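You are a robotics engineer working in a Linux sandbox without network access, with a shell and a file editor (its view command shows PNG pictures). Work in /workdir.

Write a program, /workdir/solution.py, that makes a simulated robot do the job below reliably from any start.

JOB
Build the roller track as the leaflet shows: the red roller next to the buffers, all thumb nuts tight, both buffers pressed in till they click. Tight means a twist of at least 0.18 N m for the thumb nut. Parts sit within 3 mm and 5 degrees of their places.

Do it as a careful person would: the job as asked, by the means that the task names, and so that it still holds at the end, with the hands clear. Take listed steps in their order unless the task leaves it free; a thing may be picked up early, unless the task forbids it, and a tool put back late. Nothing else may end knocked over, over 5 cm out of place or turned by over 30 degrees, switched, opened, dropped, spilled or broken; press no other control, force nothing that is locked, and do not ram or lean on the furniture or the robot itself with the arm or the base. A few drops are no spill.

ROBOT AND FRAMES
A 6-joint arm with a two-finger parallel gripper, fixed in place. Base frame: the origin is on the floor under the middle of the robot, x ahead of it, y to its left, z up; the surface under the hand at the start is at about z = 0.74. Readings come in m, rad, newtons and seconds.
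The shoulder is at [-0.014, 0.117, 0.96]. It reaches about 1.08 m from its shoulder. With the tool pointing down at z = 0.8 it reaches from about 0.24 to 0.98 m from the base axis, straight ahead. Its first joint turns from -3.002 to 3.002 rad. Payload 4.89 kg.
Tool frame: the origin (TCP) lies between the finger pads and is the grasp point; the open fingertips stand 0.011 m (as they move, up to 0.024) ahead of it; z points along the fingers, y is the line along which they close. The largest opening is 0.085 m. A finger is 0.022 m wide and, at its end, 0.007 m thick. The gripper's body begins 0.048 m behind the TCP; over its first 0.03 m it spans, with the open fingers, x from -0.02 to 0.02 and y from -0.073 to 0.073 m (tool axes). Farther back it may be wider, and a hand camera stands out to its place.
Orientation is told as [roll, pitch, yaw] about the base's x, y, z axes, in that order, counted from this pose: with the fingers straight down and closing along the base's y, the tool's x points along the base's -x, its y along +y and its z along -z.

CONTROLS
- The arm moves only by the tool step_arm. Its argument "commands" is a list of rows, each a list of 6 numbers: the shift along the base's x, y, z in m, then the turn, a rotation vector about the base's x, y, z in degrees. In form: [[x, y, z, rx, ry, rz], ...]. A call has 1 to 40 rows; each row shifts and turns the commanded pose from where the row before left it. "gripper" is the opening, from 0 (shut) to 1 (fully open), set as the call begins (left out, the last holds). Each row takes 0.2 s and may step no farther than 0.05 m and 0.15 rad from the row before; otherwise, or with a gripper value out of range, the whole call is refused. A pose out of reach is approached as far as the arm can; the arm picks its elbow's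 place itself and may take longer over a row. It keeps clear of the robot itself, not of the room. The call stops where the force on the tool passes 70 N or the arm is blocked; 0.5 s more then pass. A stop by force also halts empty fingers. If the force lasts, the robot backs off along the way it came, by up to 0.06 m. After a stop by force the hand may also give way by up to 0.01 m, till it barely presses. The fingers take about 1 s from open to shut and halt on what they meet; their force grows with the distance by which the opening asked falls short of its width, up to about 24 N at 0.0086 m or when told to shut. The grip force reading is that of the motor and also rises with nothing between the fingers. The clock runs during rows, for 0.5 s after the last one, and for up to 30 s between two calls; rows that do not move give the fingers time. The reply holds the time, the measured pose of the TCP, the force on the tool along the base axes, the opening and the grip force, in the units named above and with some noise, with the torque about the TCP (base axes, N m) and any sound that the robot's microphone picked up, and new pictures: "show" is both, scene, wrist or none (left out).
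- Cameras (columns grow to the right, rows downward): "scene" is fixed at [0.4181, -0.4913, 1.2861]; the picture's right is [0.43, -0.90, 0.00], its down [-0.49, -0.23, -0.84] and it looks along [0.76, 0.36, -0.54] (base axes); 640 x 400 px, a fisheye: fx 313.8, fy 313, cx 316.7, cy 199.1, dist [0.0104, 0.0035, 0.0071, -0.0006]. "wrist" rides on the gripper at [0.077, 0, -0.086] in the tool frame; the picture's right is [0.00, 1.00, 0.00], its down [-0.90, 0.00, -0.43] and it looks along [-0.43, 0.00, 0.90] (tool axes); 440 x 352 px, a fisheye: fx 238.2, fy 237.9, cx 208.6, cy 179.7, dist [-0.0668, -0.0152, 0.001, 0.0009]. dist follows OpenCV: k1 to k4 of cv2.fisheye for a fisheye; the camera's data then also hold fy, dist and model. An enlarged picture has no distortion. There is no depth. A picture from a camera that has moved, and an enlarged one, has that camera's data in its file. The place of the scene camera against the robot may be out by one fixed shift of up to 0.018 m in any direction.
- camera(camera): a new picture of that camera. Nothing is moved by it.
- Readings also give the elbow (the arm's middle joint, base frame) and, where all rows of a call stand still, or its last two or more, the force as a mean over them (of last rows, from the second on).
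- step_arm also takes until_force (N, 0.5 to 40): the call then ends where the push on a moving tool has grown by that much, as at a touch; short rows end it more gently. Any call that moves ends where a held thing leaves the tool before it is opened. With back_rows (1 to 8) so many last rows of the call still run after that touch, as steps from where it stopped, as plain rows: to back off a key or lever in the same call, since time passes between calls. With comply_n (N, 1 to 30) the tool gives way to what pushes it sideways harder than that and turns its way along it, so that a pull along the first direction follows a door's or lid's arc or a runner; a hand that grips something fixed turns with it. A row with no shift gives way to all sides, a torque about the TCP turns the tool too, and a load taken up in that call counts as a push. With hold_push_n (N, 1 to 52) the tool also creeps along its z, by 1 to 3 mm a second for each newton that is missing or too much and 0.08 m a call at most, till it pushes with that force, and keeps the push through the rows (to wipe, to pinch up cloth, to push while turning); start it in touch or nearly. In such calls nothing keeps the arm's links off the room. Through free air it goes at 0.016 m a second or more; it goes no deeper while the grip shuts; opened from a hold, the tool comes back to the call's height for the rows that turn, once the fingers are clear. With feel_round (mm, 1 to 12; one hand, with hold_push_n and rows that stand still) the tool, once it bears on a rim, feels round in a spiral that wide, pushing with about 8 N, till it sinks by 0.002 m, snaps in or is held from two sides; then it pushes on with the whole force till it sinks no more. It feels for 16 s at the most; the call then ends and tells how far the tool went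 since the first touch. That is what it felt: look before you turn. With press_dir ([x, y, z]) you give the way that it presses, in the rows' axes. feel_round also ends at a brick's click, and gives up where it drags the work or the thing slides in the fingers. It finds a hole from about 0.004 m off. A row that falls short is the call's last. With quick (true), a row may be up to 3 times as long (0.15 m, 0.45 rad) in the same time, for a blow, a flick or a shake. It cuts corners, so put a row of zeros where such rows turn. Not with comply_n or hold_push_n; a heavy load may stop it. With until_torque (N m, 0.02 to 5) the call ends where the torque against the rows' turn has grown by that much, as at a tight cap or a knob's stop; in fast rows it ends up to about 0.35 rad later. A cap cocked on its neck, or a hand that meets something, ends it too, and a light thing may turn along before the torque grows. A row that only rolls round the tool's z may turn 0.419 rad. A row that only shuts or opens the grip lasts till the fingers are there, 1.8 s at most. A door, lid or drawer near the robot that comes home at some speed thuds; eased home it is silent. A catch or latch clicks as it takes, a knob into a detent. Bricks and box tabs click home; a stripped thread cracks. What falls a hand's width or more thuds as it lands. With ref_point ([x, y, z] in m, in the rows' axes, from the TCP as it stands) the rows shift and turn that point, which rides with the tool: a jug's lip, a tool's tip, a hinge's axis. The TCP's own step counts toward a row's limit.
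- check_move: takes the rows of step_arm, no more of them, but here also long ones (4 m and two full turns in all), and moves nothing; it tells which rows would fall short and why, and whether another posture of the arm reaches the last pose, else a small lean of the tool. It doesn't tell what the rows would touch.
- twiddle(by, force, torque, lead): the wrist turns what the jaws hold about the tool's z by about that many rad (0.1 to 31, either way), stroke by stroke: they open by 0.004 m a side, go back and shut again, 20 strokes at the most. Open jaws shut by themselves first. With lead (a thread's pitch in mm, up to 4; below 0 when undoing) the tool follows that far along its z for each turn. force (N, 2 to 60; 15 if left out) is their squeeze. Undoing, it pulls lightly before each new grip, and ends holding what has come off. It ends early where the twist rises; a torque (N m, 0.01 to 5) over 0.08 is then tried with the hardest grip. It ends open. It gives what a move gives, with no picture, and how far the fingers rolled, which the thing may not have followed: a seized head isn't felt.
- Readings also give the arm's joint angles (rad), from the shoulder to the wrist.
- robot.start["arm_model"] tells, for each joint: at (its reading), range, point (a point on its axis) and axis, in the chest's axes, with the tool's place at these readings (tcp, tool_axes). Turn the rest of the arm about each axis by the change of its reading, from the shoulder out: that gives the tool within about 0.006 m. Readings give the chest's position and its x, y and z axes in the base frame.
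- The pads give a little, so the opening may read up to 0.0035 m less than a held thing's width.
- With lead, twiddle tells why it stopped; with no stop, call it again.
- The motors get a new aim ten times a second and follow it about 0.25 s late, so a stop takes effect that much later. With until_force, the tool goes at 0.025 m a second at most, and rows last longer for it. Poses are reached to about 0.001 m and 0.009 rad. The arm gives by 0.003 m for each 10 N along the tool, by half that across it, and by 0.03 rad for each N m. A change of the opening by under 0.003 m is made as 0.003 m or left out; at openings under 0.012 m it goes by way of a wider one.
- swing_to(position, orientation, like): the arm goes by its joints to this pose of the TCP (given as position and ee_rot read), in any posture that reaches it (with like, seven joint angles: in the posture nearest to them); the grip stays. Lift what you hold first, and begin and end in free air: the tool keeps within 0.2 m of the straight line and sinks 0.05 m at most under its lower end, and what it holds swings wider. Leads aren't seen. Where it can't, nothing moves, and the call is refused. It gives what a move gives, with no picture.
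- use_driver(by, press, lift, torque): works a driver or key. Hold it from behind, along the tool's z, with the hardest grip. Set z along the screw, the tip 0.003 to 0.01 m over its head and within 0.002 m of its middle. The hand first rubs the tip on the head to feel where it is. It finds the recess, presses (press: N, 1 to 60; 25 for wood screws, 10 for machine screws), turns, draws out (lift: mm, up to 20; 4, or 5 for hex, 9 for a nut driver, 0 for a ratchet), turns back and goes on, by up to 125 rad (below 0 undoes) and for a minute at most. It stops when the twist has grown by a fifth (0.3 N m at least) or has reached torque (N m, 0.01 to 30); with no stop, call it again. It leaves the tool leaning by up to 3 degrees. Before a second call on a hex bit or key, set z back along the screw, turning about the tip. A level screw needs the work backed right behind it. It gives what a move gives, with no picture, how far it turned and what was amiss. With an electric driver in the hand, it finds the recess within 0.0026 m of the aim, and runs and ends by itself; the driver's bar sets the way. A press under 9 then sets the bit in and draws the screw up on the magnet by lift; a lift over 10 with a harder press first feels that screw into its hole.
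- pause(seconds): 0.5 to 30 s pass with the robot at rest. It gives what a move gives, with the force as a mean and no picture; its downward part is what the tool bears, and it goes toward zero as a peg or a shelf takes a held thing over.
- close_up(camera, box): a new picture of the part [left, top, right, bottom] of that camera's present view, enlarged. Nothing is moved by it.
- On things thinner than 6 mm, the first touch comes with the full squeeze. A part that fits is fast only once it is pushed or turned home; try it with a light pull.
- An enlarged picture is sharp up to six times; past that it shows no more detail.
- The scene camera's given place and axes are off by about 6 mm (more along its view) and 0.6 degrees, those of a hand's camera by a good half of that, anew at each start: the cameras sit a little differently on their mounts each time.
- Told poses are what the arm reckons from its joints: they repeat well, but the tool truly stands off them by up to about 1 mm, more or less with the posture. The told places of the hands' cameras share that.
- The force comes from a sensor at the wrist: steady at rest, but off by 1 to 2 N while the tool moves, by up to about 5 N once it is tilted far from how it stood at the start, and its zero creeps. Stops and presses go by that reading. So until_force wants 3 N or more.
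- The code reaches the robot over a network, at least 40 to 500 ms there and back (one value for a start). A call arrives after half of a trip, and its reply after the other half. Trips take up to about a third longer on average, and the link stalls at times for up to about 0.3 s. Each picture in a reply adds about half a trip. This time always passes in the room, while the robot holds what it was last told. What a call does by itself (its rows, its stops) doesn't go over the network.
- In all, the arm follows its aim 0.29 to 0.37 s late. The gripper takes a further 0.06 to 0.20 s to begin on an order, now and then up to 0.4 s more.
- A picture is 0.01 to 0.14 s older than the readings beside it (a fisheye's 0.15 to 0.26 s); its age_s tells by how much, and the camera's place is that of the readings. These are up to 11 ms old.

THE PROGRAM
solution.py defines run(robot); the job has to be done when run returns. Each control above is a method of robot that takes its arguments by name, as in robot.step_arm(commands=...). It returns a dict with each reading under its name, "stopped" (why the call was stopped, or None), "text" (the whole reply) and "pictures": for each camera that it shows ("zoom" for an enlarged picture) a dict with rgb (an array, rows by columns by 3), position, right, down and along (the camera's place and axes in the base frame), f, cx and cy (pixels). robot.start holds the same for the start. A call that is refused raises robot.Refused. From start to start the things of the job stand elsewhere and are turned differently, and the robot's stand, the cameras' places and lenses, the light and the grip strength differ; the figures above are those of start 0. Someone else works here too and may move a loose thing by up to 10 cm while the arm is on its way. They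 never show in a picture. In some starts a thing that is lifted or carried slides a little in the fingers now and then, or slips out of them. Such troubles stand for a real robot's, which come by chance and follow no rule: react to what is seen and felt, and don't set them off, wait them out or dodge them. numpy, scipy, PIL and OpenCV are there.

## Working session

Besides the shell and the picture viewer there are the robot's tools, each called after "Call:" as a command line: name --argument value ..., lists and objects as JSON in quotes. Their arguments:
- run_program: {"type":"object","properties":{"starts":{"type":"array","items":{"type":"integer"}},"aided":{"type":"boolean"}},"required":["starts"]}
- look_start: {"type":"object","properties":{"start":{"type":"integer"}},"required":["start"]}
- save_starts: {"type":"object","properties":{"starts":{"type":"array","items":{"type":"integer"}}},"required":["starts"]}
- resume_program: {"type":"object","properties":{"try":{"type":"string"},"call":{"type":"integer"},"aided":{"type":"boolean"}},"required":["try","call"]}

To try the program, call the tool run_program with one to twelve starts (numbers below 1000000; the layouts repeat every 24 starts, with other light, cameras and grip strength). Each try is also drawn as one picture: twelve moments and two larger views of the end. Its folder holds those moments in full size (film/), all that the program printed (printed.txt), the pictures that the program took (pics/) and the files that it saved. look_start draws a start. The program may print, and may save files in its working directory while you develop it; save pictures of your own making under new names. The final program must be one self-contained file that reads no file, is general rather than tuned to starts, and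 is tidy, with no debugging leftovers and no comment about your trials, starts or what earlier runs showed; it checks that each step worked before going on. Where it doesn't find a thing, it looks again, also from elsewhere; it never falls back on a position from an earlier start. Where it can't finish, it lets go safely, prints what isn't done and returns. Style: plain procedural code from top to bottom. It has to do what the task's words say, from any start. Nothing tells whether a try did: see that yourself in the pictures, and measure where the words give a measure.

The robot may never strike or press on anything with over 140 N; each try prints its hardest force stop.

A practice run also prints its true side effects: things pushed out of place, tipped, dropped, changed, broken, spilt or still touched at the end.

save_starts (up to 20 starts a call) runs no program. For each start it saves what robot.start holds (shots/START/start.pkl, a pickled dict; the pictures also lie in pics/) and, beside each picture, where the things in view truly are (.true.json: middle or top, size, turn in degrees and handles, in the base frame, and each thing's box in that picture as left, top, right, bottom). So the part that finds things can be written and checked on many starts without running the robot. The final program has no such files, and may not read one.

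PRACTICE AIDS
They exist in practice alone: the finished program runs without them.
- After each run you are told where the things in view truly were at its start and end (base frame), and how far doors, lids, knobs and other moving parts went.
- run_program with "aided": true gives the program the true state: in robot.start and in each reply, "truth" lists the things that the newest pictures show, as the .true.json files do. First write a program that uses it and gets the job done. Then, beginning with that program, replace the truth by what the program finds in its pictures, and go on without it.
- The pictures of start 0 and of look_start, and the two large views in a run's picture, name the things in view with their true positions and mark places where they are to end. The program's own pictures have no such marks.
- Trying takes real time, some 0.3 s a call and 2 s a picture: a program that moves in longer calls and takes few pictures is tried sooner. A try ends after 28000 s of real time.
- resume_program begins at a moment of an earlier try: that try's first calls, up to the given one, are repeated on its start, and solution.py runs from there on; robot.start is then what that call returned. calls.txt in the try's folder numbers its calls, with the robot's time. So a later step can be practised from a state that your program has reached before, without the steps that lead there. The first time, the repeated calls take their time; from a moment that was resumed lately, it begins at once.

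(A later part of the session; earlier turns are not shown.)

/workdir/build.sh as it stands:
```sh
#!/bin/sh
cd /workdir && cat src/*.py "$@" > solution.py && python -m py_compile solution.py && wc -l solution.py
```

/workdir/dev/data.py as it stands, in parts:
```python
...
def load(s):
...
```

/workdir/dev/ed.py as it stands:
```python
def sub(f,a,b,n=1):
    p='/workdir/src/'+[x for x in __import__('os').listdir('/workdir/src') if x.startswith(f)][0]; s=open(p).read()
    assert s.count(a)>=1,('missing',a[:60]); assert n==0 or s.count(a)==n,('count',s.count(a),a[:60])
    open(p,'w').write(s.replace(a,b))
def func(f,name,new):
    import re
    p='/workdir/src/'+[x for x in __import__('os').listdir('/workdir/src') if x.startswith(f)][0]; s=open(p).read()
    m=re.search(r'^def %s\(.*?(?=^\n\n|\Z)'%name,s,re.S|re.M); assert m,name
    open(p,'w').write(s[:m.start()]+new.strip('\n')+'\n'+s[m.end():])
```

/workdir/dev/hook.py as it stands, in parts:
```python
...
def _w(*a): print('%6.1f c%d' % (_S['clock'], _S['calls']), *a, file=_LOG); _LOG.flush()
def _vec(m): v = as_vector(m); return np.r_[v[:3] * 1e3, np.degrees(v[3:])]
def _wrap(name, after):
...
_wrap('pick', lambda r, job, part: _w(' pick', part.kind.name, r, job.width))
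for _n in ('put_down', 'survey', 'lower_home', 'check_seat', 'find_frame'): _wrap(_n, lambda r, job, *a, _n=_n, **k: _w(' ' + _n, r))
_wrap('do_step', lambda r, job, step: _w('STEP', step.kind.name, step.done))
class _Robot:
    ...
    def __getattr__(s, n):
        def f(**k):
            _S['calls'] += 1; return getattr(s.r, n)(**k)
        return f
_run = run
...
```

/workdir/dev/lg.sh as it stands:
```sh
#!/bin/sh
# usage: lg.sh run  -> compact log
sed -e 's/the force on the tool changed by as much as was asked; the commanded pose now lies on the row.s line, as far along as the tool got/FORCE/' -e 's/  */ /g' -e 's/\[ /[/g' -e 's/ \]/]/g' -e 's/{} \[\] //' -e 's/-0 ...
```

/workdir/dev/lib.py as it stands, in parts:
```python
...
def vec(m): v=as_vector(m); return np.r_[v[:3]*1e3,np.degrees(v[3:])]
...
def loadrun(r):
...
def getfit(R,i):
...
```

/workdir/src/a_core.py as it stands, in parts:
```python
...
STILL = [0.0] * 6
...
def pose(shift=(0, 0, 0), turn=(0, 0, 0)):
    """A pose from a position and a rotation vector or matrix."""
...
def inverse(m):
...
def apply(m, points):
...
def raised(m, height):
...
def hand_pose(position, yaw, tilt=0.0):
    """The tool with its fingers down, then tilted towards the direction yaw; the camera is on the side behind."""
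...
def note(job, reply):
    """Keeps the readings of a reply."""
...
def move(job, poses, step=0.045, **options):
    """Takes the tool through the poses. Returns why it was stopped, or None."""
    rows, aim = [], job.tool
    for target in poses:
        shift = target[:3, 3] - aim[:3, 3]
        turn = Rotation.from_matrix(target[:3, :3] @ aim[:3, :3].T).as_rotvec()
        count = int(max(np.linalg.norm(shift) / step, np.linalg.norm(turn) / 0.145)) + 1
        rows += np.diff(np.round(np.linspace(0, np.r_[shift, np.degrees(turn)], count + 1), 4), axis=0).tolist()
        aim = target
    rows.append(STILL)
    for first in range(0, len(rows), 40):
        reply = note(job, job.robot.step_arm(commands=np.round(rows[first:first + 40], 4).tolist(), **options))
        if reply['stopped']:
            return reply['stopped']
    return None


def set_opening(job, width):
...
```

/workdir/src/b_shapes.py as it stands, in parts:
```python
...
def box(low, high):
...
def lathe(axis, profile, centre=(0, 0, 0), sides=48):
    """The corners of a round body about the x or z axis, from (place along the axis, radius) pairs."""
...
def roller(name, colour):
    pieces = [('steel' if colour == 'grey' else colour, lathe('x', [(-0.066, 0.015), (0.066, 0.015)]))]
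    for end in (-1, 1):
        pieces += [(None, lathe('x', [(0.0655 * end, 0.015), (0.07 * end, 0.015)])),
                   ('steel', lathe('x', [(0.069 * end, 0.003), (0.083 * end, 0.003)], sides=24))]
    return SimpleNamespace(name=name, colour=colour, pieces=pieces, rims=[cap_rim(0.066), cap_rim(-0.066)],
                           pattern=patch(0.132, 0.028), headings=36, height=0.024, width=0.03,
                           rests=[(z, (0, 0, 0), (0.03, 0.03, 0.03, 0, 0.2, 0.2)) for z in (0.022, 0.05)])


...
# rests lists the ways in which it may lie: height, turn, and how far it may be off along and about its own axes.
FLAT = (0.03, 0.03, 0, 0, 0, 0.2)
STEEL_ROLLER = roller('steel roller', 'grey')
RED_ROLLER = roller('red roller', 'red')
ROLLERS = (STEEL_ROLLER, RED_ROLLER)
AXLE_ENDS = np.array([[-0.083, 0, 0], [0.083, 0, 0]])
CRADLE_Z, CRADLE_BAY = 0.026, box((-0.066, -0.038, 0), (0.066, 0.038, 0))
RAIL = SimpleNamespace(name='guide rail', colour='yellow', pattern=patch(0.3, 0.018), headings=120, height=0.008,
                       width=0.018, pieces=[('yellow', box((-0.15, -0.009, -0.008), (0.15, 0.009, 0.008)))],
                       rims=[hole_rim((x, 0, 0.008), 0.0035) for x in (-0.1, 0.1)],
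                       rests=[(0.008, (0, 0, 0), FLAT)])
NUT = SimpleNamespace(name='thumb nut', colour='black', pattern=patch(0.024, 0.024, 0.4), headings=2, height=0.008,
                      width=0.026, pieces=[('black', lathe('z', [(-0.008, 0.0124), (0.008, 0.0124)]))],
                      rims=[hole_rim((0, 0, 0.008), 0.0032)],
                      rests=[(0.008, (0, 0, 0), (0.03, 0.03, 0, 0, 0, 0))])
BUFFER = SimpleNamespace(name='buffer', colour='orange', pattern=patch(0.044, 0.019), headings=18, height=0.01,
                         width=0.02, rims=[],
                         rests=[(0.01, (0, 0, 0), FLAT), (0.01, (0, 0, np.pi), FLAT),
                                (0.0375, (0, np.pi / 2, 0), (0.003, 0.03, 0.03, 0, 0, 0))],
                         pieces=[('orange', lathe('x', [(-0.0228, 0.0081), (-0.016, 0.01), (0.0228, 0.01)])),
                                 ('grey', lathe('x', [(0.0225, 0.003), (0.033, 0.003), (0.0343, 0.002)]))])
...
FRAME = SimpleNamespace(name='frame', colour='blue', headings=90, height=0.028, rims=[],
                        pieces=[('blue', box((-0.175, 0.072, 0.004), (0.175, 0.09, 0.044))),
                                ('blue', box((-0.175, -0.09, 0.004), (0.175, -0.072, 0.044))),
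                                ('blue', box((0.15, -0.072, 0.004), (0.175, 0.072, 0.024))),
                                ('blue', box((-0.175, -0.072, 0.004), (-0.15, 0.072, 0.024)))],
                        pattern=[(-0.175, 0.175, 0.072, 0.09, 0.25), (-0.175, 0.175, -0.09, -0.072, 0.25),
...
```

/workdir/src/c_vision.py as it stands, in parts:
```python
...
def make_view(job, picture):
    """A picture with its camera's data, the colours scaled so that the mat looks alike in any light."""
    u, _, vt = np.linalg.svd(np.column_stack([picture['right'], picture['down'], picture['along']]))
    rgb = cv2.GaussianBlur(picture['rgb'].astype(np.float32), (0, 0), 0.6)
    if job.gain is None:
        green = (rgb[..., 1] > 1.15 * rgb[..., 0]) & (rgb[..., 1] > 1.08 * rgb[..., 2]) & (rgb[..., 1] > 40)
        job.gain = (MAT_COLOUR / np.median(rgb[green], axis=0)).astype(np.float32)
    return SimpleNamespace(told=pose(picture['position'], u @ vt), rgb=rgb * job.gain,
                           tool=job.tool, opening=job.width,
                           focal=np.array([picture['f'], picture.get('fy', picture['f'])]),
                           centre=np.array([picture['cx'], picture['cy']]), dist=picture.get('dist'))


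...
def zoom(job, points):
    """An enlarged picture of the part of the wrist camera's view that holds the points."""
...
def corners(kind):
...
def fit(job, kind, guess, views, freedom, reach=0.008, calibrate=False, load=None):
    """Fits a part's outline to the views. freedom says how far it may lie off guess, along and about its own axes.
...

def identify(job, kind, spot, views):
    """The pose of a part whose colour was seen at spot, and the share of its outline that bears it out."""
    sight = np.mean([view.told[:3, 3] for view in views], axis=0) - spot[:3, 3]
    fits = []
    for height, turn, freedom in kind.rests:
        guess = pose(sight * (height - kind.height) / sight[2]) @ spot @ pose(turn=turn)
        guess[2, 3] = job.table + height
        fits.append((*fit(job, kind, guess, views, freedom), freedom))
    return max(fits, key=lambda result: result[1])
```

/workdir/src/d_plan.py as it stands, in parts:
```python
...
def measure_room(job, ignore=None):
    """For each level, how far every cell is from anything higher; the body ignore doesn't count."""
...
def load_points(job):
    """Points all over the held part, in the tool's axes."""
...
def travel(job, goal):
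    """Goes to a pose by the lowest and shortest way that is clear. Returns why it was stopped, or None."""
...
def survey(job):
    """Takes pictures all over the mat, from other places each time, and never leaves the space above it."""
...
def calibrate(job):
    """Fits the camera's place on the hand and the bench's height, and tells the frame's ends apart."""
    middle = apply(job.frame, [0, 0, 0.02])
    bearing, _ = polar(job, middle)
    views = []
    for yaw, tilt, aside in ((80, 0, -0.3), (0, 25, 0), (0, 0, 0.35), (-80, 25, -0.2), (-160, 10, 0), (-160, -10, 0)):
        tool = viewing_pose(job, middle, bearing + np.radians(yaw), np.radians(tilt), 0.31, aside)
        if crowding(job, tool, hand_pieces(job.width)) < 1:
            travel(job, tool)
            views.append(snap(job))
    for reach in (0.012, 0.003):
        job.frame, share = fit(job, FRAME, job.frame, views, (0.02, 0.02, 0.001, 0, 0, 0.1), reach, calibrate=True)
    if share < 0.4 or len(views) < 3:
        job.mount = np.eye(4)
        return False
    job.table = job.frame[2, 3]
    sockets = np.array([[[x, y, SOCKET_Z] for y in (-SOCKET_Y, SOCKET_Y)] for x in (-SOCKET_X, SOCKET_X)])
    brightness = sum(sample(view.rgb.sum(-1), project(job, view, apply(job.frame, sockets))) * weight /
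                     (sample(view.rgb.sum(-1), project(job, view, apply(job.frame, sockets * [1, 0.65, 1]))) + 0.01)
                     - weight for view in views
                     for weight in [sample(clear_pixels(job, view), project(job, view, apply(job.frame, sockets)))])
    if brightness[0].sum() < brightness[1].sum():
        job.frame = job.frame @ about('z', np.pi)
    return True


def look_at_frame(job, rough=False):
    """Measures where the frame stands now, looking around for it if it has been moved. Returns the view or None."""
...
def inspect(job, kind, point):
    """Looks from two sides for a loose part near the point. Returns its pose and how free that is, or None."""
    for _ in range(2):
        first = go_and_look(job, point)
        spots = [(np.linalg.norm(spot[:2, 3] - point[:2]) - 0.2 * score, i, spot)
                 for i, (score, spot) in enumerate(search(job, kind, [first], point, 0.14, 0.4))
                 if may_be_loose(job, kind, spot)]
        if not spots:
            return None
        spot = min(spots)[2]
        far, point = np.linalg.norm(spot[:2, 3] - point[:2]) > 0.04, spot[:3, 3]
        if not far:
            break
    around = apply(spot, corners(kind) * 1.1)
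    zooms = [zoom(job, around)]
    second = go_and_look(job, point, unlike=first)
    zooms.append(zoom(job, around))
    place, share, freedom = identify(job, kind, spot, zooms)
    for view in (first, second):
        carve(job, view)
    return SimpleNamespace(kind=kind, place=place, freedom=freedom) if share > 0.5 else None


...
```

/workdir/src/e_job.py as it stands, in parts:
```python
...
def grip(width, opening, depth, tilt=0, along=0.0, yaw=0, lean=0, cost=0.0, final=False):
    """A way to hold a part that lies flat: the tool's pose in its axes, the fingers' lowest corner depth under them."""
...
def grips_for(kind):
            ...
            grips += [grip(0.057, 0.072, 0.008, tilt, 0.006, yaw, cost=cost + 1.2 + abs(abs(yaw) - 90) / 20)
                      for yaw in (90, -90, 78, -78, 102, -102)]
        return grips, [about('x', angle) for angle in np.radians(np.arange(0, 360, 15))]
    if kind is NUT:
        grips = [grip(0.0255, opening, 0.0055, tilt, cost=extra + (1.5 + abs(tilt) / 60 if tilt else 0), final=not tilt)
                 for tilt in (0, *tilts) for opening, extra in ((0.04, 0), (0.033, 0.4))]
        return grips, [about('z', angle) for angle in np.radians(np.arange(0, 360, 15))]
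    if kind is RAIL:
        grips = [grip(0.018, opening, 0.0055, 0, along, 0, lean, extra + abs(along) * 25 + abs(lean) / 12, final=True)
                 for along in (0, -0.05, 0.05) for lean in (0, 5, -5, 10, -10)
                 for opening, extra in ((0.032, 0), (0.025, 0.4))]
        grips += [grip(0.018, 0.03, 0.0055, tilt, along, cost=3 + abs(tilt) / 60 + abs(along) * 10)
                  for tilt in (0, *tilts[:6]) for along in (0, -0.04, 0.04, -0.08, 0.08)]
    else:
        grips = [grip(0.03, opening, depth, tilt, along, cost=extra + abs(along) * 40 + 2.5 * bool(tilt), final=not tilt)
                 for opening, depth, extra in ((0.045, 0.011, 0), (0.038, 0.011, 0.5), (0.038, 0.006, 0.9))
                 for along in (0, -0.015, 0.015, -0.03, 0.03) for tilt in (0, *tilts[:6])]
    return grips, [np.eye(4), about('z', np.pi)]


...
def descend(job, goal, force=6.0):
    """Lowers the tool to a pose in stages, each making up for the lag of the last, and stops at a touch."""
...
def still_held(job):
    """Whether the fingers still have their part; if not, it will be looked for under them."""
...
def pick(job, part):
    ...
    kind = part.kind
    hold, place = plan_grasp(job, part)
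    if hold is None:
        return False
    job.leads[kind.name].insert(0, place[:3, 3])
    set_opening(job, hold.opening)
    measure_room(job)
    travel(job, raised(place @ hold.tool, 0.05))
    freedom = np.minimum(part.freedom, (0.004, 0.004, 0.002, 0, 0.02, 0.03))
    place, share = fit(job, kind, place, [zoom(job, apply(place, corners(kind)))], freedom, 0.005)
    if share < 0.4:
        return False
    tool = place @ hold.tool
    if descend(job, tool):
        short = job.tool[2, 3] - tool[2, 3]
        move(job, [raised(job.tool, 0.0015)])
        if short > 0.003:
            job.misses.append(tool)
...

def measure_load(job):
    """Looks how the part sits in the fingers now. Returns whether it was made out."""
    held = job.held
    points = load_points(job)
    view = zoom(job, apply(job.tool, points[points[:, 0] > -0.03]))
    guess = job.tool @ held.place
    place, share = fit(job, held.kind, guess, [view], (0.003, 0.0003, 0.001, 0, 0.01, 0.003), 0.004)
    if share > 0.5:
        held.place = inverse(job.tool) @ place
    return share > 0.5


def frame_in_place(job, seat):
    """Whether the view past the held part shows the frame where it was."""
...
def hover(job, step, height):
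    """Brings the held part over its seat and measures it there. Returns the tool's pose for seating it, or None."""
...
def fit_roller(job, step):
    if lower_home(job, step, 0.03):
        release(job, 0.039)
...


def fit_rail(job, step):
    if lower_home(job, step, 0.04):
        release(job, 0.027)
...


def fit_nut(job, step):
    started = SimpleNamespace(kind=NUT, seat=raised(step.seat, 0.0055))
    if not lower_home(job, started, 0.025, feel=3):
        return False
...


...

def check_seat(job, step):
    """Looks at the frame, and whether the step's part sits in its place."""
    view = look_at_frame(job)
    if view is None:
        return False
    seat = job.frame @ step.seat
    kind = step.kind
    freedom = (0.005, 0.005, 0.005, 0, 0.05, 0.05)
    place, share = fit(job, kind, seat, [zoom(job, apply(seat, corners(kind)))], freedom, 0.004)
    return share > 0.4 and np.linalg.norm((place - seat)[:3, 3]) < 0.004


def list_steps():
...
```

```bash
cd /workdir && python - <<'E'
exec(open('/workdir/dev/ed.py').read())
sub('c',"""centre=np.array([picture['cx'], picture['cy']]), dist=picture.get('dist'))""","""centre=np.array([picture['cx'], picture['cy']]) - (0.5 if picture.get('dist') else 0),
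                           dist=picture.get('dist'))""")
sub('c',"""    u, _, vt = np.linalg.svd(np.column_stack([picture['right']""","""    u, _, vt = np.linalg.svd(np.column_stack([picture['right']""")
sub('a',"    rows.append(STILL)\n","    rows += [STILL] * 3\n")
sub('b',"""pieces=[('black', lathe('z', [(-0.008, 0.0124), (0.008, 0.0124)]))],""","""pieces=[('black', lathe('z', [(-0.004, 0.0125), (0.008, 0.0125)])),
                                           (None, lathe('z', [(-0.008, 0.007), (-0.004, 0.007)]))],""")
E
cat > dev/t1.py <<'E'
exec(open('/workdir/dev/lib.py').read())
for r in ('018_start0','018_start1','018_start5','018_start7'):
    R=loadrun(r); F=getfit(R,1)
    for v in F.views: v.centre=v.centre-0.5
    job=F.job; job.mount=np.eye(4); p=F.guess
    for reach in (0.012,0.003): p,s=fit(job,FRAME,p,F.views,(0.02,0.02,0.001,0,0,0.1),reach,calibrate=True)
    print(r,'%.2f'%s,p[:3,3]*1e3,vec(job.mount),'old',vec(R.fits[2]['mount']))
    seen=set()
    for i,f in enumerate(R.fits):
        if f['who']=='measure_load' and R.fits[i-2]['who']=='pick':
            G=getfit(R,i); G.job.mount=job.mount
            if sum(k[0]==G.kind.name for k in seen)>=3: continue
            seen.add((G.kind.name,i))
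            a,sa=fit(G.job,G.kind,G.guess,G.views,(0.01,0.001,0,0,0,0.003*(G.kind is not NUT)),0.004); b,sb=fit(G.job,G.kind,G.guess,G.views,(0.01,0.001,0.01,0,0.1*(G.kind is not NUT),0.003*(G.kind is not NUT)),0.008)
            print('  ',i,G.kind.name[:9],'%.2f'%sa,vec(inverse(G.guess)@a)[[0,1,5]],'  %.2f'%sb,vec(inverse(G.guess)@b)[[0,1,2,4,5]])
E
python dev/t1.py
```

```text
018_start0 0.72 [ 567.67 -147.42  739.92] [ 5.53  1.55 -4.79  0.03 -0.32  0.29] old [ 5.49  1.71 -4.7  -0.07 -0.19  0.29]
   7 steel rol 0.82 [-0.23  0.38 -0.17]   0.83 [ 0.31  0.45  0.3  -1.64 -0.05]
   14 steel rol 0.81 [-0.62  0.48  0.24]   0.86 [-0.37 -0.63 -6.32  1.31 -0.08]
   21 steel rol 0.78 [-1.81  0.79 -0.02]   0.71 [ -2.24   1.71 -10.48  -0.89  -0.08]
   42 red rolle 0.88 [-1.79  0.24 -0.06]   0.87 [-1.76  0.3   0.43 -0.24 -0.01]
   48 guide rai 0.95 [-0.45  0.81 -0.08]   0.95 [ 0.26  0.99  4.2  -1.1  -0.05]
   54 guide rai 0.91 [-0.34  1.6  -0.15]   0.90 [-0.01  1.83  2.67 -0.92 -0.06]
   60 thumb nut 0.90 [-0.17  0.8  -0.  ]   0.96 [ 1.68  0.6  -2.62  0.    0.  ]
   71 thumb nut 0.82 [-0.65  1.08 -0.  ]   0.92 [ 1.29  0.87 -2.78  0.    0.  ]
   75 thumb nut 0.79 [-0.18  1.41 -0.  ]   0.89 [ 1.69  1.14 -2.68  0.    0.  ]
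018_start1 0.75 [ 585.07 -201.4   740.94] [ 1.01  5.24  8.92  0.24 -0.46  0.05] old [ 1.02  5.24  8.94  0.11 -0.34  0.07]
   7 steel rol 0.91 [ 0.01  0.91 -0.23]   0.91 [ 0.06  0.95  0.59 -0.21 -0.17]
   14 steel rol 0.79 [-1.23 -0.89 -0.12]   0.81 [-1.25 -0.8  -1.01  0.65 -0.05]
   21 steel rol 0.90 [-0.65  1.08 -0.17]   0.89 [-0.47  1.13  0.06 -1.02 -0.11]
   45 red rolle 0.95 [-1.19 -0.84  0.24]   0.95 [-0.81 -1.02  2.31 -2.01  0.11]
   54 guide rai 0.94 [-1.41  0.38 -0.11]   0.93 [ 0.42  0.35  4.69  0.42 -0.06]
   65 guide rai 0.89 [-1.56  0.39  0.  ]   0.89 [-1.09  0.39 -0.29  1.25 -0.  ]
   77 guide rai 0.95 [-0.57  0.13  0.03]   0.95 [-0.12  0.16  0.55  0.59  0.05]
   87 thumb nut 0.88 [-0.65  0.81 -0.  ]   0.93 [ 0.78  0.77 -2.1   0.   -0.  ]
   95 thumb nut 0.62 [-0.99  1.21  0.  ]   0.46 [-9.27  1.36  9.11  0.    0.  ]
   99 thumb nut 0.58 [-1.17  1.15 -0.  ]   0.35 [ 23.39   1.27 -27.67   0.     0.  ]
018_start5 0.66 [ 523.91 -164.96  739.74] [ 2.13  2.41 -4.35  0.14 -0.2  -0.13] old [ 2.11  2.6  -4.33  0.04 -0.07 -0.11]
   7 steel rol 0.81 [ 0.38  0.84 -0.4 ]   0.78 [ 2.25  0.91  4.22 -5.47 -0.48]
   19 steel rol 0.84 [-0.51  0.91  0.27]   0.87 [-0.36 -0.37 12.3  -5.04  0.03]
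   29 steel rol 0.86 [-0.2   0.96  0.04]   0.90 [-0.03  0.98  0.35 -0.99  0.09]
   60 red rolle 0.87 [ 0.82  0.55 -0.1 ]   0.87 [ 0.85  0.55  0.07 -0.13 -0.1 ]
   66 guide rai 0.93 [-0.24  0.47  0.02]   0.94 [-0.24  0.51  4.04 -1.56  0.03]
   72 guide rai 0.96 [-0.68  0.46 -0.12]   0.96 [-0.26  0.42  3.72 -1.49 -0.13]
   81 thumb nut 0.89 [-0.07  0.37  0.  ]   0.95 [ 1.69  0.28 -2.52  0.    0.  ]
   85 thumb nut 0.84 [-0.9   0.59 -0.  ]   0.96 [ 1.06  0.52 -2.8   0.    0.  ]
   89 thumb nut 0.82 [-1.01  0.45  0.  ]   0.94 [ 1.21  0.39 -3.18  0.    0.  ]
018_start7 0.78 [ 593.94 -246.06  742.07] [-0.72  1.95  4.11 -0.32  0.06 -0.34] old [-0.77  2.13  4.22 -0.41  0.2  -0.33]
   7 steel rol 0.90 [ 1.17  0.77 -0.06]   0.89 [ 1.37  0.76 -0.39 -0.6  -0.07]
   14 steel rol 0.64 [-0.74  0.11  0.1 ]   0.87 [-0.12  0.91 -5.   -0.62  0.02]
   21 steel rol 0.90 [ 0.7   0.63 -0.05]   0.91 [ 1.06  0.59 -0.69 -1.01 -0.06]
   55 red rolle 0.94 [ 0.54  0.68 -0.14]   0.94 [ 0.39  0.63  1.03  0.23 -0.14]
   61 guide rai 0.95 [-0.92 -0.73  0.11]   0.95 [-0.69 -0.73  0.3   0.41  0.11]
   73 guide rai 0.93 [-0.81 -0.08 -0.  ]   0.94 [-0.22 -0.21  2.48 -0.32 -0.03]
   84 guide rai 0.94 [-0.8  -0.51  0.13]   0.95 [-0.37 -0.52  0.93  0.42  0.13]
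   91 thumb nut 0.89 [ 0.89  0.27 -0.  ]   0.96 [ 2.61  0.27 -2.29  0.   -0.  ]
   95 thumb nut 0.89 [ 1.01  1.15 -0.  ]   0.94 [ 2.44  1.09 -1.91  0.    0.  ]
   99 thumb nut 0.94 [0.63 0.1  0.  ]   0.96 [ 2.25  0.15 -2.21  0.   -0.  ]
```

```bash
cd /workdir && python - <<'E'
exec(open('/workdir/dev/ed.py').read())
# calibration: the bench's height
sub('d',"""    for reach in (0.012, 0.003):
        job.frame, share = fit(job, FRAME, job.frame, views, (0.02, 0.02, 0.001, 0, 0, 0.1), reach, calibrate=True)
""","""    job.frame, _ = fit(job, FRAME, job.frame, views, (0.02, 0.02, 0.01, 0, 0, 0.1), 0.012, calibrate=True)
    if abs(job.frame[2, 3] - job.table) < 0.005:
        job.frame[2, 3] = job.table
    job.frame, share = fit(job, FRAME, job.frame, views, FLAT, 0.004, calibrate=True)
""")
sub('b',"""                           rests=[(z, (0, 0, 0), (0.03, 0.03, 0.03, 0, 0.2, 0.2)) for z in (0.022, 0.05)])""",
"""                           rests=[(0.015, (0, 0, 0), FLAT), (CRADLE_Z, (0, 0, 0), FLAT),
                                  (0.022, (0, 0, 0), LEANING), (0.05, (0, 0, 0), LEANING)])""")
sub('b',"""FLAT = (0.03, 0.03, 0, 0, 0, 0.2)
""","""FLAT, LEANING = (0.03, 0.03, 0, 0, 0, 0.2), (0.03, 0.03, 0.03, 0, 0.2, 0.2)
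CRADLE_Z, CRADLE_BAY = 0.026, box((-0.066, -0.038, 0), (0.066, 0.038, 0))
""")
sub('b',"""AXLE_ENDS = np.array([[-0.083, 0, 0], [0.083, 0, 0]])
CRADLE_Z, CRADLE_BAY = 0.026, box((-0.066, -0.038, 0), (0.066, 0.038, 0))
""","""AXLE_ENDS = np.array([[-0.083, 0, 0], [0.083, 0, 0]])
""")
sub('b',"(-0.004, 0.0125), (0.008, 0.0125)","(-0.004, 0.0123), (0.008, 0.0123)")
func('c','identify','''
def identify(job, kind, spot, views):
    """The pose of a part whose colour was seen at spot, the share of its outline that bears it out, and its freedom."""
    sight = np.mean([view.told[:3, 3] for view in views], axis=0) - spot[:3, 3]
    best = (-1.0, None)
    for along in (0, 0.012, -0.012, 0.024, -0.024):
        for height, turn, freedom in kind.rests:
            guess = pose(sight * (height - kind.height) / sight[2]) @ spot @ pose((along, 0, 0), turn)
            guess[2, 3] = job.table + height
            place, share = fit(job, kind, guess, views, freedom)
            merit = share - 0.03 * np.count_nonzero(freedom)
            best = max(best, (merit, (place, share, freedom)), key=lambda choice: choice[0])
        if best[1][1] > 0.7:
            break
    return best[1]
''')
sub('d',"freedom=freedom) if share","freedom=freedom, views=zooms) if share")
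sub('e',"""        grips = [grip(0.018, opening, 0.0055, 0, along, 0, lean, extra + abs(along) * 25 + abs(lean) / 12, final=True)
                 for along in (0, -0.05, 0.05) for lean in (0, 5, -5, 10, -10)
                 for opening, extra in ((0.032, 0), (0.025, 0.4))]
        grips += [grip(0.018, 0.03, 0.0055, tilt, along, cost=3 + abs(tilt) / 60 + abs(along) * 10)
                  for tilt in (0, *tilts[:6]) for along in (0, -0.04, 0.04, -0.08, 0.08)]
""","""        grips = [grip(0.018, opening, 0.0055, tilt, along, 0, lean, final=not tilt and abs(lean) < 8,
                      cost=extra + 2000 * along ** 2 + abs(lean) / 5 + 2.5 * bool(tilt) + abs(tilt) / 60)
                 for along in (0, -0.012, 0.012, -0.024, 0.024) for opening, extra in ((0.032, 0), (0.025, 0.4))
                 for tilt, lean in [(0, 0), (0, 5), (0, -5), (0, 12), (0, -12)] + [(tilt, 0) for tilt in tilts[:6]]]
""")
sub('e',"""cost=extra + abs(along) * 40 + 2.5 * bool(tilt), final=not tilt)
                 for opening, depth, extra in ((0.045, 0.011, 0), (0.038, 0.011, 0.5), (0.038, 0.006, 0.9))
                 for along in (0, -0.015, 0.015, -0.03, 0.03) for tilt in (0, *tilts[:6])]""","""cost=extra + 3000 * along ** 2 + 2.5 * bool(tilt),
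                      final=not tilt and abs(along) < 0.02)
                 for opening, depth, extra in ((0.045, 0.011, 0), (0.038, 0.011, 0.5), (0.038, 0.006, 0.9))
                 for along in (0, -0.012, 0.012, -0.028, 0.028) for tilt in (0, *tilts[:6])]""")
sub('e',"""    freedom = np.minimum(part.freedom, (0.004, 0.004, 0.002, 0, 0.02, 0.03))
    place, share = fit(job, kind, place, [zoom(job, apply(place, corners(kind)))], freedom, 0.005)
""","""    view = zoom(job, apply(place, corners(kind)))
    if part.freedom is LEANING:
        place, _ = fit(job, kind, place, [view, *part.views], LEANING, 0.005)
    place, share = fit(job, kind, place, [view], FLAT if part.freedom is LEANING else part.freedom, 0.005)
""")
func('e','measure_load','''
def measure_load(job):
    """Looks how the part sits in the fingers now. Returns whether it was made out."""
    held = job.held
    points = load_points(job)
    view = zoom(job, apply(job.tool, points[points[:, 0] > -0.03]))
    guess = job.tool @ held.place
    place, share = fit(job, held.kind, guess, [view], (0.01, 0.001, 0, 0, 0, 0.003 * (held.kind is not NUT)), 0.004)
    fit(job, held.kind, guess, [view], (0.01, 0.001, 0.01, 0, 0.1, 0.003 * (held.kind is not NUT)), 0.008)
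    if share > 0.5:
        held.place = inverse(job.tool) @ place
    return share > 0.5
''')
func('e','lower_home','''
def lower_home(job, step, height, slack, feel=0):
    """Lowers the held part till it is within slack of its seat; with feel, it feels round for the hole if need be."""
    for _ in range(3):
        tool = hover(job, step, height)
        if tool is None:
            return False
        descend(job, raised(tool, -0.007))
        if feel and job.tool[2, 3] > tool[2, 3] + slack:
            note(job, job.robot.step_arm(commands=[STILL] * 3, hold_push_n=8, feel_round=feel, press_dir=[0, 0, -1]))
        if still_held(job) and job.tool[2, 3] < tool[2, 3] + slack:
            return True
        move(job, [raised(job.tool, height + 0.02)], 0.012)
        if not still_held(job) or not look_at_frame(job):
            return False
    return False
''')
sub('e',"lower_home(job, step, 0.03)","lower_home(job, step, 0.03, 0.003)")
sub('e',"lower_home(job, step, 0.04)","lower_home(job, step, 0.04, 0.004, feel=3)")
sub('e',"lower_home(job, started, 0.025, feel=3)","lower_home(job, started, 0.025, 0.002, feel=3)")
func('e','check_seat','''
def check_seat(job, step):
    """Looks at the frame, and whether the step's part sits in its place."""
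    view = look_at_frame(job)
    if view is None:
        return False
    seat = job.frame @ step.seat
    kind = step.kind
    freedom = (0.005, 0.005, 0, 0, 0, 0.05) if kind is not BUFFER else (0, 0.005, 0.005, 0, 0, 0)
    place, share = fit(job, kind, seat, [zoom(job, apply(seat, corners(kind)))], freedom, 0.004)
    return share > 0.4 and np.linalg.norm((place - seat)[:3, 3]) < 0.004
''')
E
cat >> dev/hook.py <<'E'
def _truth(r, job, picture): pass
def _true_near(job, kind, point):
    name = {'buffer': 'rubber buffer'}.get(kind.name, kind.name)
    c = [t for t in _S.get('last_truth') or [] if t['name'] == name]
    return min(c, key=lambda t: np.linalg.norm(np.array(t['centre']) - point)) if c else None
def _ml(r, job):
    if not job.held: return
    p = job.tool @ job.held.place; t = _true_near(job, job.held.kind, p[:3, 3])
    if t: _w('   true-est in tool axes', job.tool[:3, :3].T @ (np.array(t['centre']) - p[:3, 3]) * 1e3, 'yaw', t['yaw'], 'tilt', t['tilt'], t['foot_top_z'])
_wrap('measure_load', _ml)
E
python - <<'E'
p='/workdir/dev/hook.py'; s=open(p).read()
s=s.replace("            _S['calls'] += 1; return getattr(s.r, n)(**k)\n","            _S['calls'] += 1; r = getattr(s.r, n)(**k)\n            if r.get('truth') and r.get('pictures'): _S['last_truth'] = r['truth']\n            return r\n")
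open(p,'w').write(s)
E
cat > dev/resume.py <<'E'
def find_frame(job):
    R = pickle.load(open('/workdir/runs/%s/dev.pkl' % _FROM, 'rb'))
    job.gain = R['gain']; job.mount = R['fits'][2]['mount']; job.frame = R['frame']; job.table = R['table']; job.leaflet = R['leaflet']
    job.heights = R['heights'].astype(float); job.bench = R['bench']
    for step in job.steps[:_DONE]: step.done = True
    measure_room(job); set_opening(job, 0.085); travel(job, hand_pose((0.5, 0, 1.1), 0))
    survey(job); look_at_frame(job); calibrate(job)
    return True
_do_step = do_step
def do_step(job, step):
    if not step.done: _do_step(job, step)
E
cat > dev/exp1.py <<'E'
_FROM, _DONE = '018_start0', 6
_lower_home = lower_home; _tried = set()
def _side(job):
    out = []
    base = job.tool
    for d in ((0.0025, 0, 0), (-0.0025, 0, 0)):
        s = move(job, [base @ pose(d)], 0.001, until_force=3.5); out.append((bool(s), round((inverse(base) @ job.tool)[0, 3] * 1e3, 2)))
    move(job, [base], 0.001)
    return out
def lower_home(job, step, height, slack, feel=0):
    if step.kind.name not in _tried:
        _tried.add(step.kind.name)
        tool = hover(job, step, height)
        offs = [(0, 0, 0), (2, 0, 0), (0, 2, 0), (0, 0, 1), (-2, -2, 0.5), (0, -3, -1), (1, 1, 2)] if step.kind is RAIL else [(0, 0, 0), (1, 0, 0), (0, 1.5, 0), (-2.5, 0, 0), (3, -2, 0), (5, 0, 0)]
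        for dx, dy, yaw in offs if tool is not None else []:
            t = tool @ pose((dx / 1e3, dy / 1e3, 0), (0, 0, np.radians(yaw)))
            move(job, [raised(t, height)], 0.01); descend(job, raised(t, -0.007))
            _w('TRIAL', dx, dy, yaw, 'stop', _vec(inverse(tool) @ job.tool))
            if step.kind is NUT: _w('   side', _side(job))
            if job.tool[2, 3] > tool[2, 3] + slack:
                r = note(job, job.robot.step_arm(commands=[STILL] * 3, hold_push_n=8, feel_round=4, press_dir=[0, 0, -1]))
                _w('   felt', _vec(inverse(tool) @ job.tool), r['contact_force'], r['torque'], r['grip_width'])
            move(job, [raised(job.tool, 0.008)], 0.002); move(job, [raised(job.tool, height - 0.008)], 0.01)
            measure_load(job)
    return _lower_home(job, step, height, slack, feel)
E
./build.sh dev/hook.py dev/resume.py dev/exp1.py; dev/lg.sh 018_start0 | grep "STEP red"
```

```text
1244 solution.py
 421.4 c193 STEP red roller True
```

Call:
resume_program --try "018_start0" --call 193 --aided true

```text
start 0: the program crashed; ended at 424 s after 1 calls; force stops 0; side effects: none; picture: runs/019_start0/film.png
truly, at the start (base frame, m): track frame middle [0.567, -0.148, 0.775], turned 88.0 degrees; steel roller middle [0.538, 0.294, 0.766], turned -87.0 degrees; steel roller middle [0.665, 0.14, 0.755], turned -88.0 degrees; steel roller middle [0.548, -0.422, 0.766], turned -55.0 degrees; steel roller middle [0.582, -0.471, 0.766], turned -55.0 degrees; steel roller middle [0.616, -0.521, 0.766], turned -55.0 degrees; red roller middle [0.541, 0.234, 0.766], turned -87.0 degrees; guide rail middle [0.712, -0.127, 0.748], turned -84.0 degrees; guide rail middle [0.792, -0.214, 0.748], turned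 -91.0 degrees; thumb nut middle [0.683, 0.062, 0.748], turned -62.0 degrees; thumb nut middle [0.923, 0.233, 0.748], turned -17.0 degrees; thumb nut middle [0.782, 0.228, 0.748], turned 23.0 degrees; thumb nut middle [0.716, 0.277, 0.748], turned 157.0 degrees; rubber buffer middle [0.748, -0.411, 0.75], turned 172.0 degrees; rubber buffer middle [0.934, -0.456, 0.75], turned -22.0 degrees; red lead middle [0.548, 0.529, 0.743]
truly, at the end (base frame, m): track frame middle [0.567, -0.148, 0.775], turned 88.0 degrees; steel roller middle [0.563, -0.273, 0.776], turned -92.0 degrees; steel roller middle [0.564, -0.223, 0.776], turned -92.0 degrees; steel roller middle [0.566, -0.173, 0.776], turned 88.0 degrees; steel roller middle [0.567, -0.123, 0.776], turned -92.0 degrees; steel roller middle [0.569, -0.072, 0.776], turned -92.0 degrees; red roller middle [0.57, -0.022, 0.776], turned 88.0 degrees; guide rail middle [0.712, -0.127, 0.748], turned -84.0 degrees; guide rail middle [0.792, -0.214, 0.748], turned -91.0 degrees; thumb nut middle [0.683, 0.062, 0.748], turned -62.0 degrees; thumb nut middle [0.923, 0.233, 0.748], turned -17.0 degrees; thumb nut middle [0.782, 0.228, 0.748], turned 23.0 degrees; thumb nut middle [0.716, 0.277, 0.748], turned 157.0 degrees; rubber buffer middle [0.748, -0.411, 0.75], turned 172.0 degrees; rubber buffer middle [0.934, -0.456, 0.75], turned -22.0 degrees; roller cradle middle [0.582, -0.471, 0.755], turned -55.0 degrees
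truly, parts that move: label remover bottle trigger turns from 0 (shut) to 20 (open) degrees: -0 at the start, -0 to -0 on the way, -0 at the end
Traceback (most recent call last):
  File "solution.py", line 1195, in run
    try: _run(_Robot(robot))
         ~~~~^^^^^^^^^^^^^^^
  File "solution.py", line 1137, in run
    job = begin(robot)
  File "solution.py", line 1131, in begin
    job.lens = snap(job)
               ~~~~^^^^^
  File "solution.py", line 311, in snap
    return make_view(job, job.robot.camera(camera='wrist')['pictures']['wrist'])
  File "solution.py", line 1157, in g
    r = f(*a, **k); after(r, *a, **k); return r
  File "solution.py", line 266, in make_view
    centre=np.array([picture['cx'], picture['cy']]) - (0.5 if picture.get('dist') else 0),
                                                              ~~~~~~~~~~~^^^^^^^^
ValueError: The truth value of an array with more than one element is ambiguous. Use a.any() or a.all()
```

```bash
cd /workdir && python - <<'E'
exec(open('/workdir/dev/ed.py').read())
sub('c',"(0.5 if picture.get('dist') else 0)","0.5 * (picture.get('dist') is not None)")
E
./build.sh dev/hook.py dev/resume.py dev/exp1.py
```

```text
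1244 solution.py
```

Call:
resume_program --try "018_start0" --call 193 --aided true

```text
start 0: the program ran to its end; ended at 2133 s after 448 calls; force stops 0; side effects: none; picture: runs/020_start0/film.png
truly, at the start (base frame, m): track frame middle [0.567, -0.148, 0.775], turned 88.0 degrees; steel roller middle [0.538, 0.294, 0.766], turned -87.0 degrees; steel roller middle [0.665, 0.14, 0.755], turned -88.0 degrees; steel roller middle [0.548, -0.422, 0.766], turned -55.0 degrees; steel roller middle [0.582, -0.471, 0.766], turned -55.0 degrees; steel roller middle [0.616, -0.521, 0.766], turned -55.0 degrees; red roller middle [0.541, 0.234, 0.766], turned -87.0 degrees; guide rail middle [0.712, -0.127, 0.748], turned -84.0 degrees; guide rail middle [0.792, -0.214, 0.748], turned -91.0 degrees; thumb nut middle [0.683, 0.062, 0.748], turned -62.0 degrees; thumb nut middle [0.923, 0.233, 0.748], turned -17.0 degrees; thumb nut middle [0.782, 0.228, 0.748], turned 23.0 degrees; thumb nut middle [0.716, 0.277, 0.748], turned 157.0 degrees; rubber buffer middle [0.748, -0.411, 0.75], turned 172.0 degrees; rubber buffer middle [0.934, -0.456, 0.75], turned -22.0 degrees; red lead middle [0.548, 0.529, 0.743]
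truly, at the end (base frame, m): track frame middle [0.566, -0.148, 0.775], turned 88.0 degrees; steel roller middle [0.563, -0.273, 0.776], turned -92.0 degrees; steel roller middle [0.564, -0.222, 0.776], turned -92.0 degrees; steel roller middle [0.564, -0.173, 0.776], turned 88.0 degrees; steel roller middle [0.569, -0.123, 0.776], turned -92.0 degrees; steel roller middle [0.569, -0.072, 0.776], turned -92.0 degrees; red roller middle [0.57, -0.022, 0.776], turned 88.0 degrees; guide rail middle [0.648, -0.151, 0.792], turned -92.0 degrees; guide rail middle [0.485, -0.146, 0.792], turned -92.0 degrees; thumb nut middle [0.644, -0.25, 0.808], turned -121.0 degrees; thumb nut middle [0.489, -0.045, 0.808], turned -77.0 degrees; thumb nut middle [0.482, -0.245, 0.808], turned -145.0 degrees; rubber buffer middle [0.762, -0.417, 0.75], turned -101.0 degrees; rubber buffer middle [0.934, -0.456, 0.75], turned -22.0 degrees; buffer block middle [0.751, -0.49, 0.747], turned -90.0 degrees; roller cradle middle [0.582, -0.471, 0.755], turned -55.0 degrees
truly, parts that move: label remover bottle trigger turns from 0 (shut) to 20 (open) degrees: -0 at the start, -0 to -0 on the way, -0 at the end
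Not done: buffer, buffer
```

```bash
cd /workdir; dev/lg.sh 020_start0 190 | grep -vE "search|FORCE|descend (False|True)|frame_in_place|look_at_frame" | awk '$1<1150' | cut -d' ' -f3- | awk '/measure_load/{n++; if(n%2==0) next} {print}'
```

```text
c0 reply {'1.56 times; it has an f, cx and cy of its own': ''} ['1.56 times; it has an f, cx and cy of its own'] [0.55, -0.1471, 0.9684] [1.0, 0.1, -0.2] 0.0388
c26 survey None
c40 fit 1 calibrate frame share 0.41 moved [-1.35 0.18 -0.34 0 0 -0.26] at [567.59 -147.37 739.59] mount [6.68 0.78 -4.51 -0.09 -0.6 0.4]
c40 fit 2 calibrate frame share 0.40 moved [0.04 0.04 0 0 0 0.03] at [567.55 -147.32 739.93] mount [6.61 1.05 -4.74 -0.08 -0.57 0.38]
c46 fit 3 identify guide rail share 0.92 moved [0.92 -0.32 0 0 0 -0.55] at [712.72 -126.56 747.93]
c46 grasp cost 2.55 crowd 0.29 open 25 final True tilt 5 r 0.665 spare 0.232 [24. 1.78 20.39 -5. 0 0.]
c49 fit 4 pick guide rail share 0.84 moved [-0.81 0.09 0 0. 0 -0.12] at [712.73 -125.74 747.93]
c54 pick guide rail True 0.0181
c58 fit 6 measure_load guide rail share 0.93 moved [0.05 1.47 0 0 0 -0.07] at [649.7 -149.94 831.51]
c58 true-est in tool axes [-1.12 -1.66 -0.49] yaw -92.0 tilt 2 [0.822, 0.841]
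c61 TRIAL 0 0 0 stop [0.28 0.87 -2.59 0 -0.39 0.06]
c64 fit 8 measure_load guide rail share 0.93 moved [-0.3 -0.1 0 0 0 -0.03] at [649.2 -150.18 833.86]
c64 true-est in tool axes [-0.86 -1.17 -0.14] yaw -92.0 tilt 1 [0.825, 0.844]
c67 TRIAL 2 0 0 stop [1.67 0.42 -3.09 -0.17 0.01 -0.06]
c70 fit 10 measure_load guide rail share 0.93 moved [0.32 0.44 0 0 0 -0.06] at [648.85 -148.67 834.73]
c70 true-est in tool axes [-0.39 -1.84 -0.28] yaw -92.0 tilt 1 [0.826, 0.843]
c72 TRIAL 0 2 0 stop [0.08 2.48 -25.89 -0.17 0.01 -0.06]
c73 reply stopped in row 3: it sank and bears again, or is held from two sides; the commanded pose is now the measured one {'the tool went since the first touch': [-0.001, 0.0001, -0.
c73 felt [0.1 1.38 -1.69 0.52 1.09 -0.29] [1.4, 0.4, 0.7] [-0.21, 0.19, 0.02] 0.0181
c76 fit 12 measure_load guide rail share 0.96 moved [-0.33 -0.29 0 0 0 -0.03] at [649.84 -149.59 834.15]
c76 true-est in tool axes [-0.47 -1.83 0.15] yaw -92.0 tilt 1 [0.823, 0.845]
c78 TRIAL 0 0 1 stop [-0.28 0.79 -24.79 -0.29 -0.22 0.97]
c79 reply stopped in row 3: it sank and bears again, or is held from two sides; the commanded pose is now the measured one {'the tool went since the first touch': [0.0011, -0.0002, -0
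c79 felt [0.3 1.57 -0.79 0.11 -0.62 -0.57] [1.0, 1.6, 1.0] [-0.04, 0.08, -0.01] 0.0181
c82 fit 14 measure_load guide rail share 0.94 moved [-0.66 0.33 0 0 0 -0.17] at [650.16 -149.47 831.75]
c82 true-est in tool axes [-1.59 -2.13 -1.23] yaw -92.0 tilt 0 [0.824, 0.842]
c84 TRIAL -2 -2 0.5 stop [-2.36 -1.54 -25.59 -0.11 -0.28 0.57]
c85 reply stopped in row 3: it sank and bears again, or is held from two sides; the commanded pose is now the measured one {'the tool went since the first touch': [0.003, 0.0027, -0.0
c85 felt [0.3 1.47 -0.79 -0.12 -0.62 -0.17] [1.2, 0.3, 1.1] [-0.02, 0.09, 0.0] 0.0181
c88 fit 16 measure_load guide rail share 0.93 moved [0.6 -0.13 0 0 0 0.07] at [650.21 -149.93 832.12]
c88 true-est in tool axes [-1.15 -2.17 -0.87] yaw -92.0 tilt 0 [0.824, 0.842]
c90 TRIAL 0 -3 -1 stop [-0.3 -2.71 -25.39 0.17 -0.28 -1.26]
c91 reply stopped in row 3: it sank and bears again, or is held from two sides; the commanded pose is now the measured one {'the tool went since the first touch': [0.0011, -0.0011, -0
c91 felt [-1.29 -1.78 -12.39 -0.14 5.57 -1.82] [0.9, 0.3, 1.9] [-0.05, 0.07, -0.01] 0.0181
c94 fit 18 measure_load guide rail share 0.95 moved [-0.2 -0.07 0 0 0 0.05] at [646. -149.32 846.85]
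c94 true-est in tool axes [-1.56 -1.99 -1.31] yaw -90.0 tilt 6 [0.824, 0.871]
c96 TRIAL 1 1 2 stop [0.54 1.36 -25.19 -0.23 -0.23 1.83]
c97 reply stopped in row 3: it sank and bears again, or is held from two sides; the commanded pose is now the measured one {'the tool went since the first touch': [0.0024, -0.001, -0.
c97 felt [-0.11 3.59 -12.29 0.06 2.36 2.23] [0.5, -1.7, 1.0] [-0.17, 0.03, 0.03] 0.0181
c100 fit 20 measure_load guide rail share 0.85 moved [-3.36 -0.24 0 0 0 0.09] at [653.42 -146.24 845.37]
c100 true-est in tool axes [-4.78 -1.06 -1.83] yaw -94.0 tilt 6 [0.824, 0.871]
c104 fit 23 measure_load guide rail share 0.83 moved [0.55 0.23 0 0 0 0.] at [648.78 -151.43 832.06]
c104 true-est in tool axes [-4.61 -1.64 -2.96] yaw -92.0 tilt 4 [0.817, 0.852]
c106 reply stopped in row 3: it sank and bears again, or is held from two sides; the commanded pose is now the measured one {'the tool went since the first touch': [0.0012, 0.004, -0.
c106 lower_home True
c111 fit 26 check_seat guide rail share 0.79 moved [-1.67 -1.06 0 0. 0 -0.35] at [649.41 -150.94 791.93]
c111 check_seat True
c111 STEP guide rail True
c117 fit 27 identify guide rail share 0.95 moved [1.43 -0.21 0 0 0 0.3] at [792.74 -213.58 747.93]
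c117 grasp cost 0.29 crowd 0.34 open 32 final True tilt 0 r 0.763 spare 0.166 [-12. 0 18.81 0 0. 0.]
c120 fit 28 pick guide rail share 0.81 moved [-0.83 0.1 0 0 0 -0.17] at [792.86 -212.75 747.93]
c125 pick guide rail True 0.0181
c129 fit 30 measure_load guide rail share 0.93 moved [0.98 0.54 0 0 0 -0.17] at [485.55 -143.46 831.94]
c129 true-est in tool axes [-0.47 -0.43 -0.07] yaw 88.0 tilt 0 [0.824, 0.84]
c131 reply stopped in row 3: it sank and bears again, or is held from two sides; the commanded pose is now the measured one {'the tool went since the first touch': [-0.0005, -0.0013, 
c143 fit 35 measure_load guide rail share 0.94 moved [-0.78 0.97 0 0 0 -0.14] at [486.46 -143.76 831.87]
c143 true-est in tool axes [-1.29 -1.42 -0.13] yaw -92.0 tilt 0 [0.823, 0.841]
c145 lower_home True
c150 fit 38 check_seat guide rail share 0.79 moved [-1.06 1.54 0 0. 0 -0.01] at [485.04 -145.59 791.93]
c150 check_seat True
c150 STEP guide rail True
c156 fit 39 identify thumb nut share 0.88 moved [-1.06 0.32 0 0. 0 -0.] at [683.94 62.82 747.93]
c156 grasp cost 0.00 crowd 0.00 open 40 final True tilt 0 r 0.627 spare 0.301 [0. 0 18.48 0 0. 0.]
c159 fit 40 pick thumb nut share 0.85 moved [-0.16 0.4 0 0 0 -0.] at [683.68 63.17 747.93]
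c164 pick thumb nut True 0.0249
c168 fit 42 measure_load thumb nut share 0.95 moved [0.07 1.06 0 0 0 -0.] at [645.85 -249.34 838.54]
c168 true-est in tool axes [0.62 -0.88 -0.46] yaw -93.0 tilt 1 [0.83, 0.847]
c171 TRIAL 0 0 0 stop [-0.37 0.81 -0.6 -0.29 0 0.14]
c174 side [(True, np.float64(0.0)), (True, np.float64(0.0))]
c177 fit 44 measure_load thumb nut share 0.95 moved [0.07 0.3 0 0 0 0.] at [645.72 -249.32 838.74]
c177 true-est in tool axes [0.49 -0.86 -0.26] yaw -93.0 tilt 0 [0.831, 0.847]
c180 TRIAL 1 0 0 stop [1.43 -0.16 -4.9 0.4 -0.06 0.14]
c183 side [(False, np.float64(3.03)), (False, np.float64(-3.03))]
c184 reply stopped in row 3: it sank and bears again, or is held from two sides; the commanded pose is now the measured one {'the tool went since the first touch': [0.0023, 0.0004, -0
c184 felt [-0.5 0.74 -0.3 -0.11 0.17 0.03] [1.6, 0.5, 1.2] [0.02, 0.14, -0.01] 0.0249
c187 fit 46 measure_load thumb nut share 0.94 moved [-0.17 -0.05 0 0 0 -0.] at [645.94 -249.15 838.94]
c187 true-est in tool axes [0.65 -1.09 -0.05] yaw -93.0 tilt 0 [0.831, 0.847]
c190 TRIAL 0 1.5 0 stop [-0.47 1.16 -0.5 0.29 -0.12 0.03]
c193 side [(True, np.float64(0.0)), (True, np.float64(-0.1))]
c196 fit 48 measure_load thumb nut share 0.95 moved [-0.02 0.07 0 0 0 0.] at [646.09 -249.33 839.33]
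c196 true-est in tool axes [0.85 -0.96 0.34] yaw -92.0 tilt 0 [0.831, 0.847]
c199 TRIAL -2.5 0 0 stop [-2.65 -0.16 -4.41 -0.11 0.29 0.03]
c202 side [(False, np.float64(2.94)), (True, np.float64(-0.53))]
c203 reply stopped in row 3: it sank and bears again, or is held from two sides; the commanded pose is now the measured one {'the tool went since the first touch': [-0.0015, 0.0016, -
c203 felt [-0.92 1.08 -0.5 -0.17 0.57 0.09] [1.5, 0.9, 1.6] [-0.11, 0.04, 0.01] 0.0249
c206 fit 50 measure_load thumb nut share 0.95 moved [0.1 0.12 0 0 0 0.] at [645.99 -248.74 838.75]
c206 true-est in tool axes [0.58 -1.49 -0.25] yaw -92.0 tilt 0 [0.831, 0.847]
c209 TRIAL 3 -2 0 stop [3.12 -1.82 -4.19 -0.11 -0.12 -0.03]
c212 side [(False, np.float64(1.82)), (False, np.float64(-2.38))]
c213 reply stopped in row 3: it sank and bears again, or is held from two sides; the commanded pose is now the measured one {'the tool went since the first touch': [-0.0114, 0.0008, -
c213 felt [14.4 -4.86 8.13 0 0 -0.49] [0.6, 0.3, 1.8] [-0.05, 0.07, -0.02] 0.0249
c216 fit 52 measure_load thumb nut share 0.97 moved [-0.08 -0.19 0 0 0 -0.] at [629.5 -250.22 829.74]
c216 true-est in tool axes [1.21 -1.18 -0.26] yaw -92.0 tilt 1 [0.822, 0.838]
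c219 TRIAL 5 0 0 stop [4.72 -0.01 -4.39 0 0 0.03]
c222 side [(False, np.float64(2.71)), (False, np.float64(-2.08))]
c223 reply stopped in row 3: it sank and bears again, or is held from two sides; the commanded pose is now the measured one {'the tool went since the first touch': [0.0043, -0.0002, -
c223 felt [-0.31 0.69 -0.1 -0.4 -0.23 0.43] [1.3, 0.2, 0.8] [-0.04, -0.01, -0.01] 0.0249
fit 54 measure_load thumb nut share 0.94 moved [-0.08 0.14 0 0 0 0.] at [645.88 -249.1 838.75]
true-est in tool axes [0.57 -1.12 -0.26] yaw -93.0 tilt 0 [0.831, 0.847]
fit 57 measure_load thumb nut share 0.94 moved [0.35 0.01 0 0 0 -0.] at [645.14 -250.16 838.34]
true-est in tool axes [0.85 -1.13 -0.65] yaw -92.0 tilt 0 [0.83, 0.847]
reply stopped in row 3: it sank and bears again, or is held from two sides; the commanded pose is now the measured one {'the tool went since the first touch': [0.0013, 0.0015, -0
lower_home True
reply {'fingers rolled': 18.675, 'strokes': 7} [] [0.6447, -0.2502, 0.8298] [0.3, 0.4, 0.4] 0.038
```

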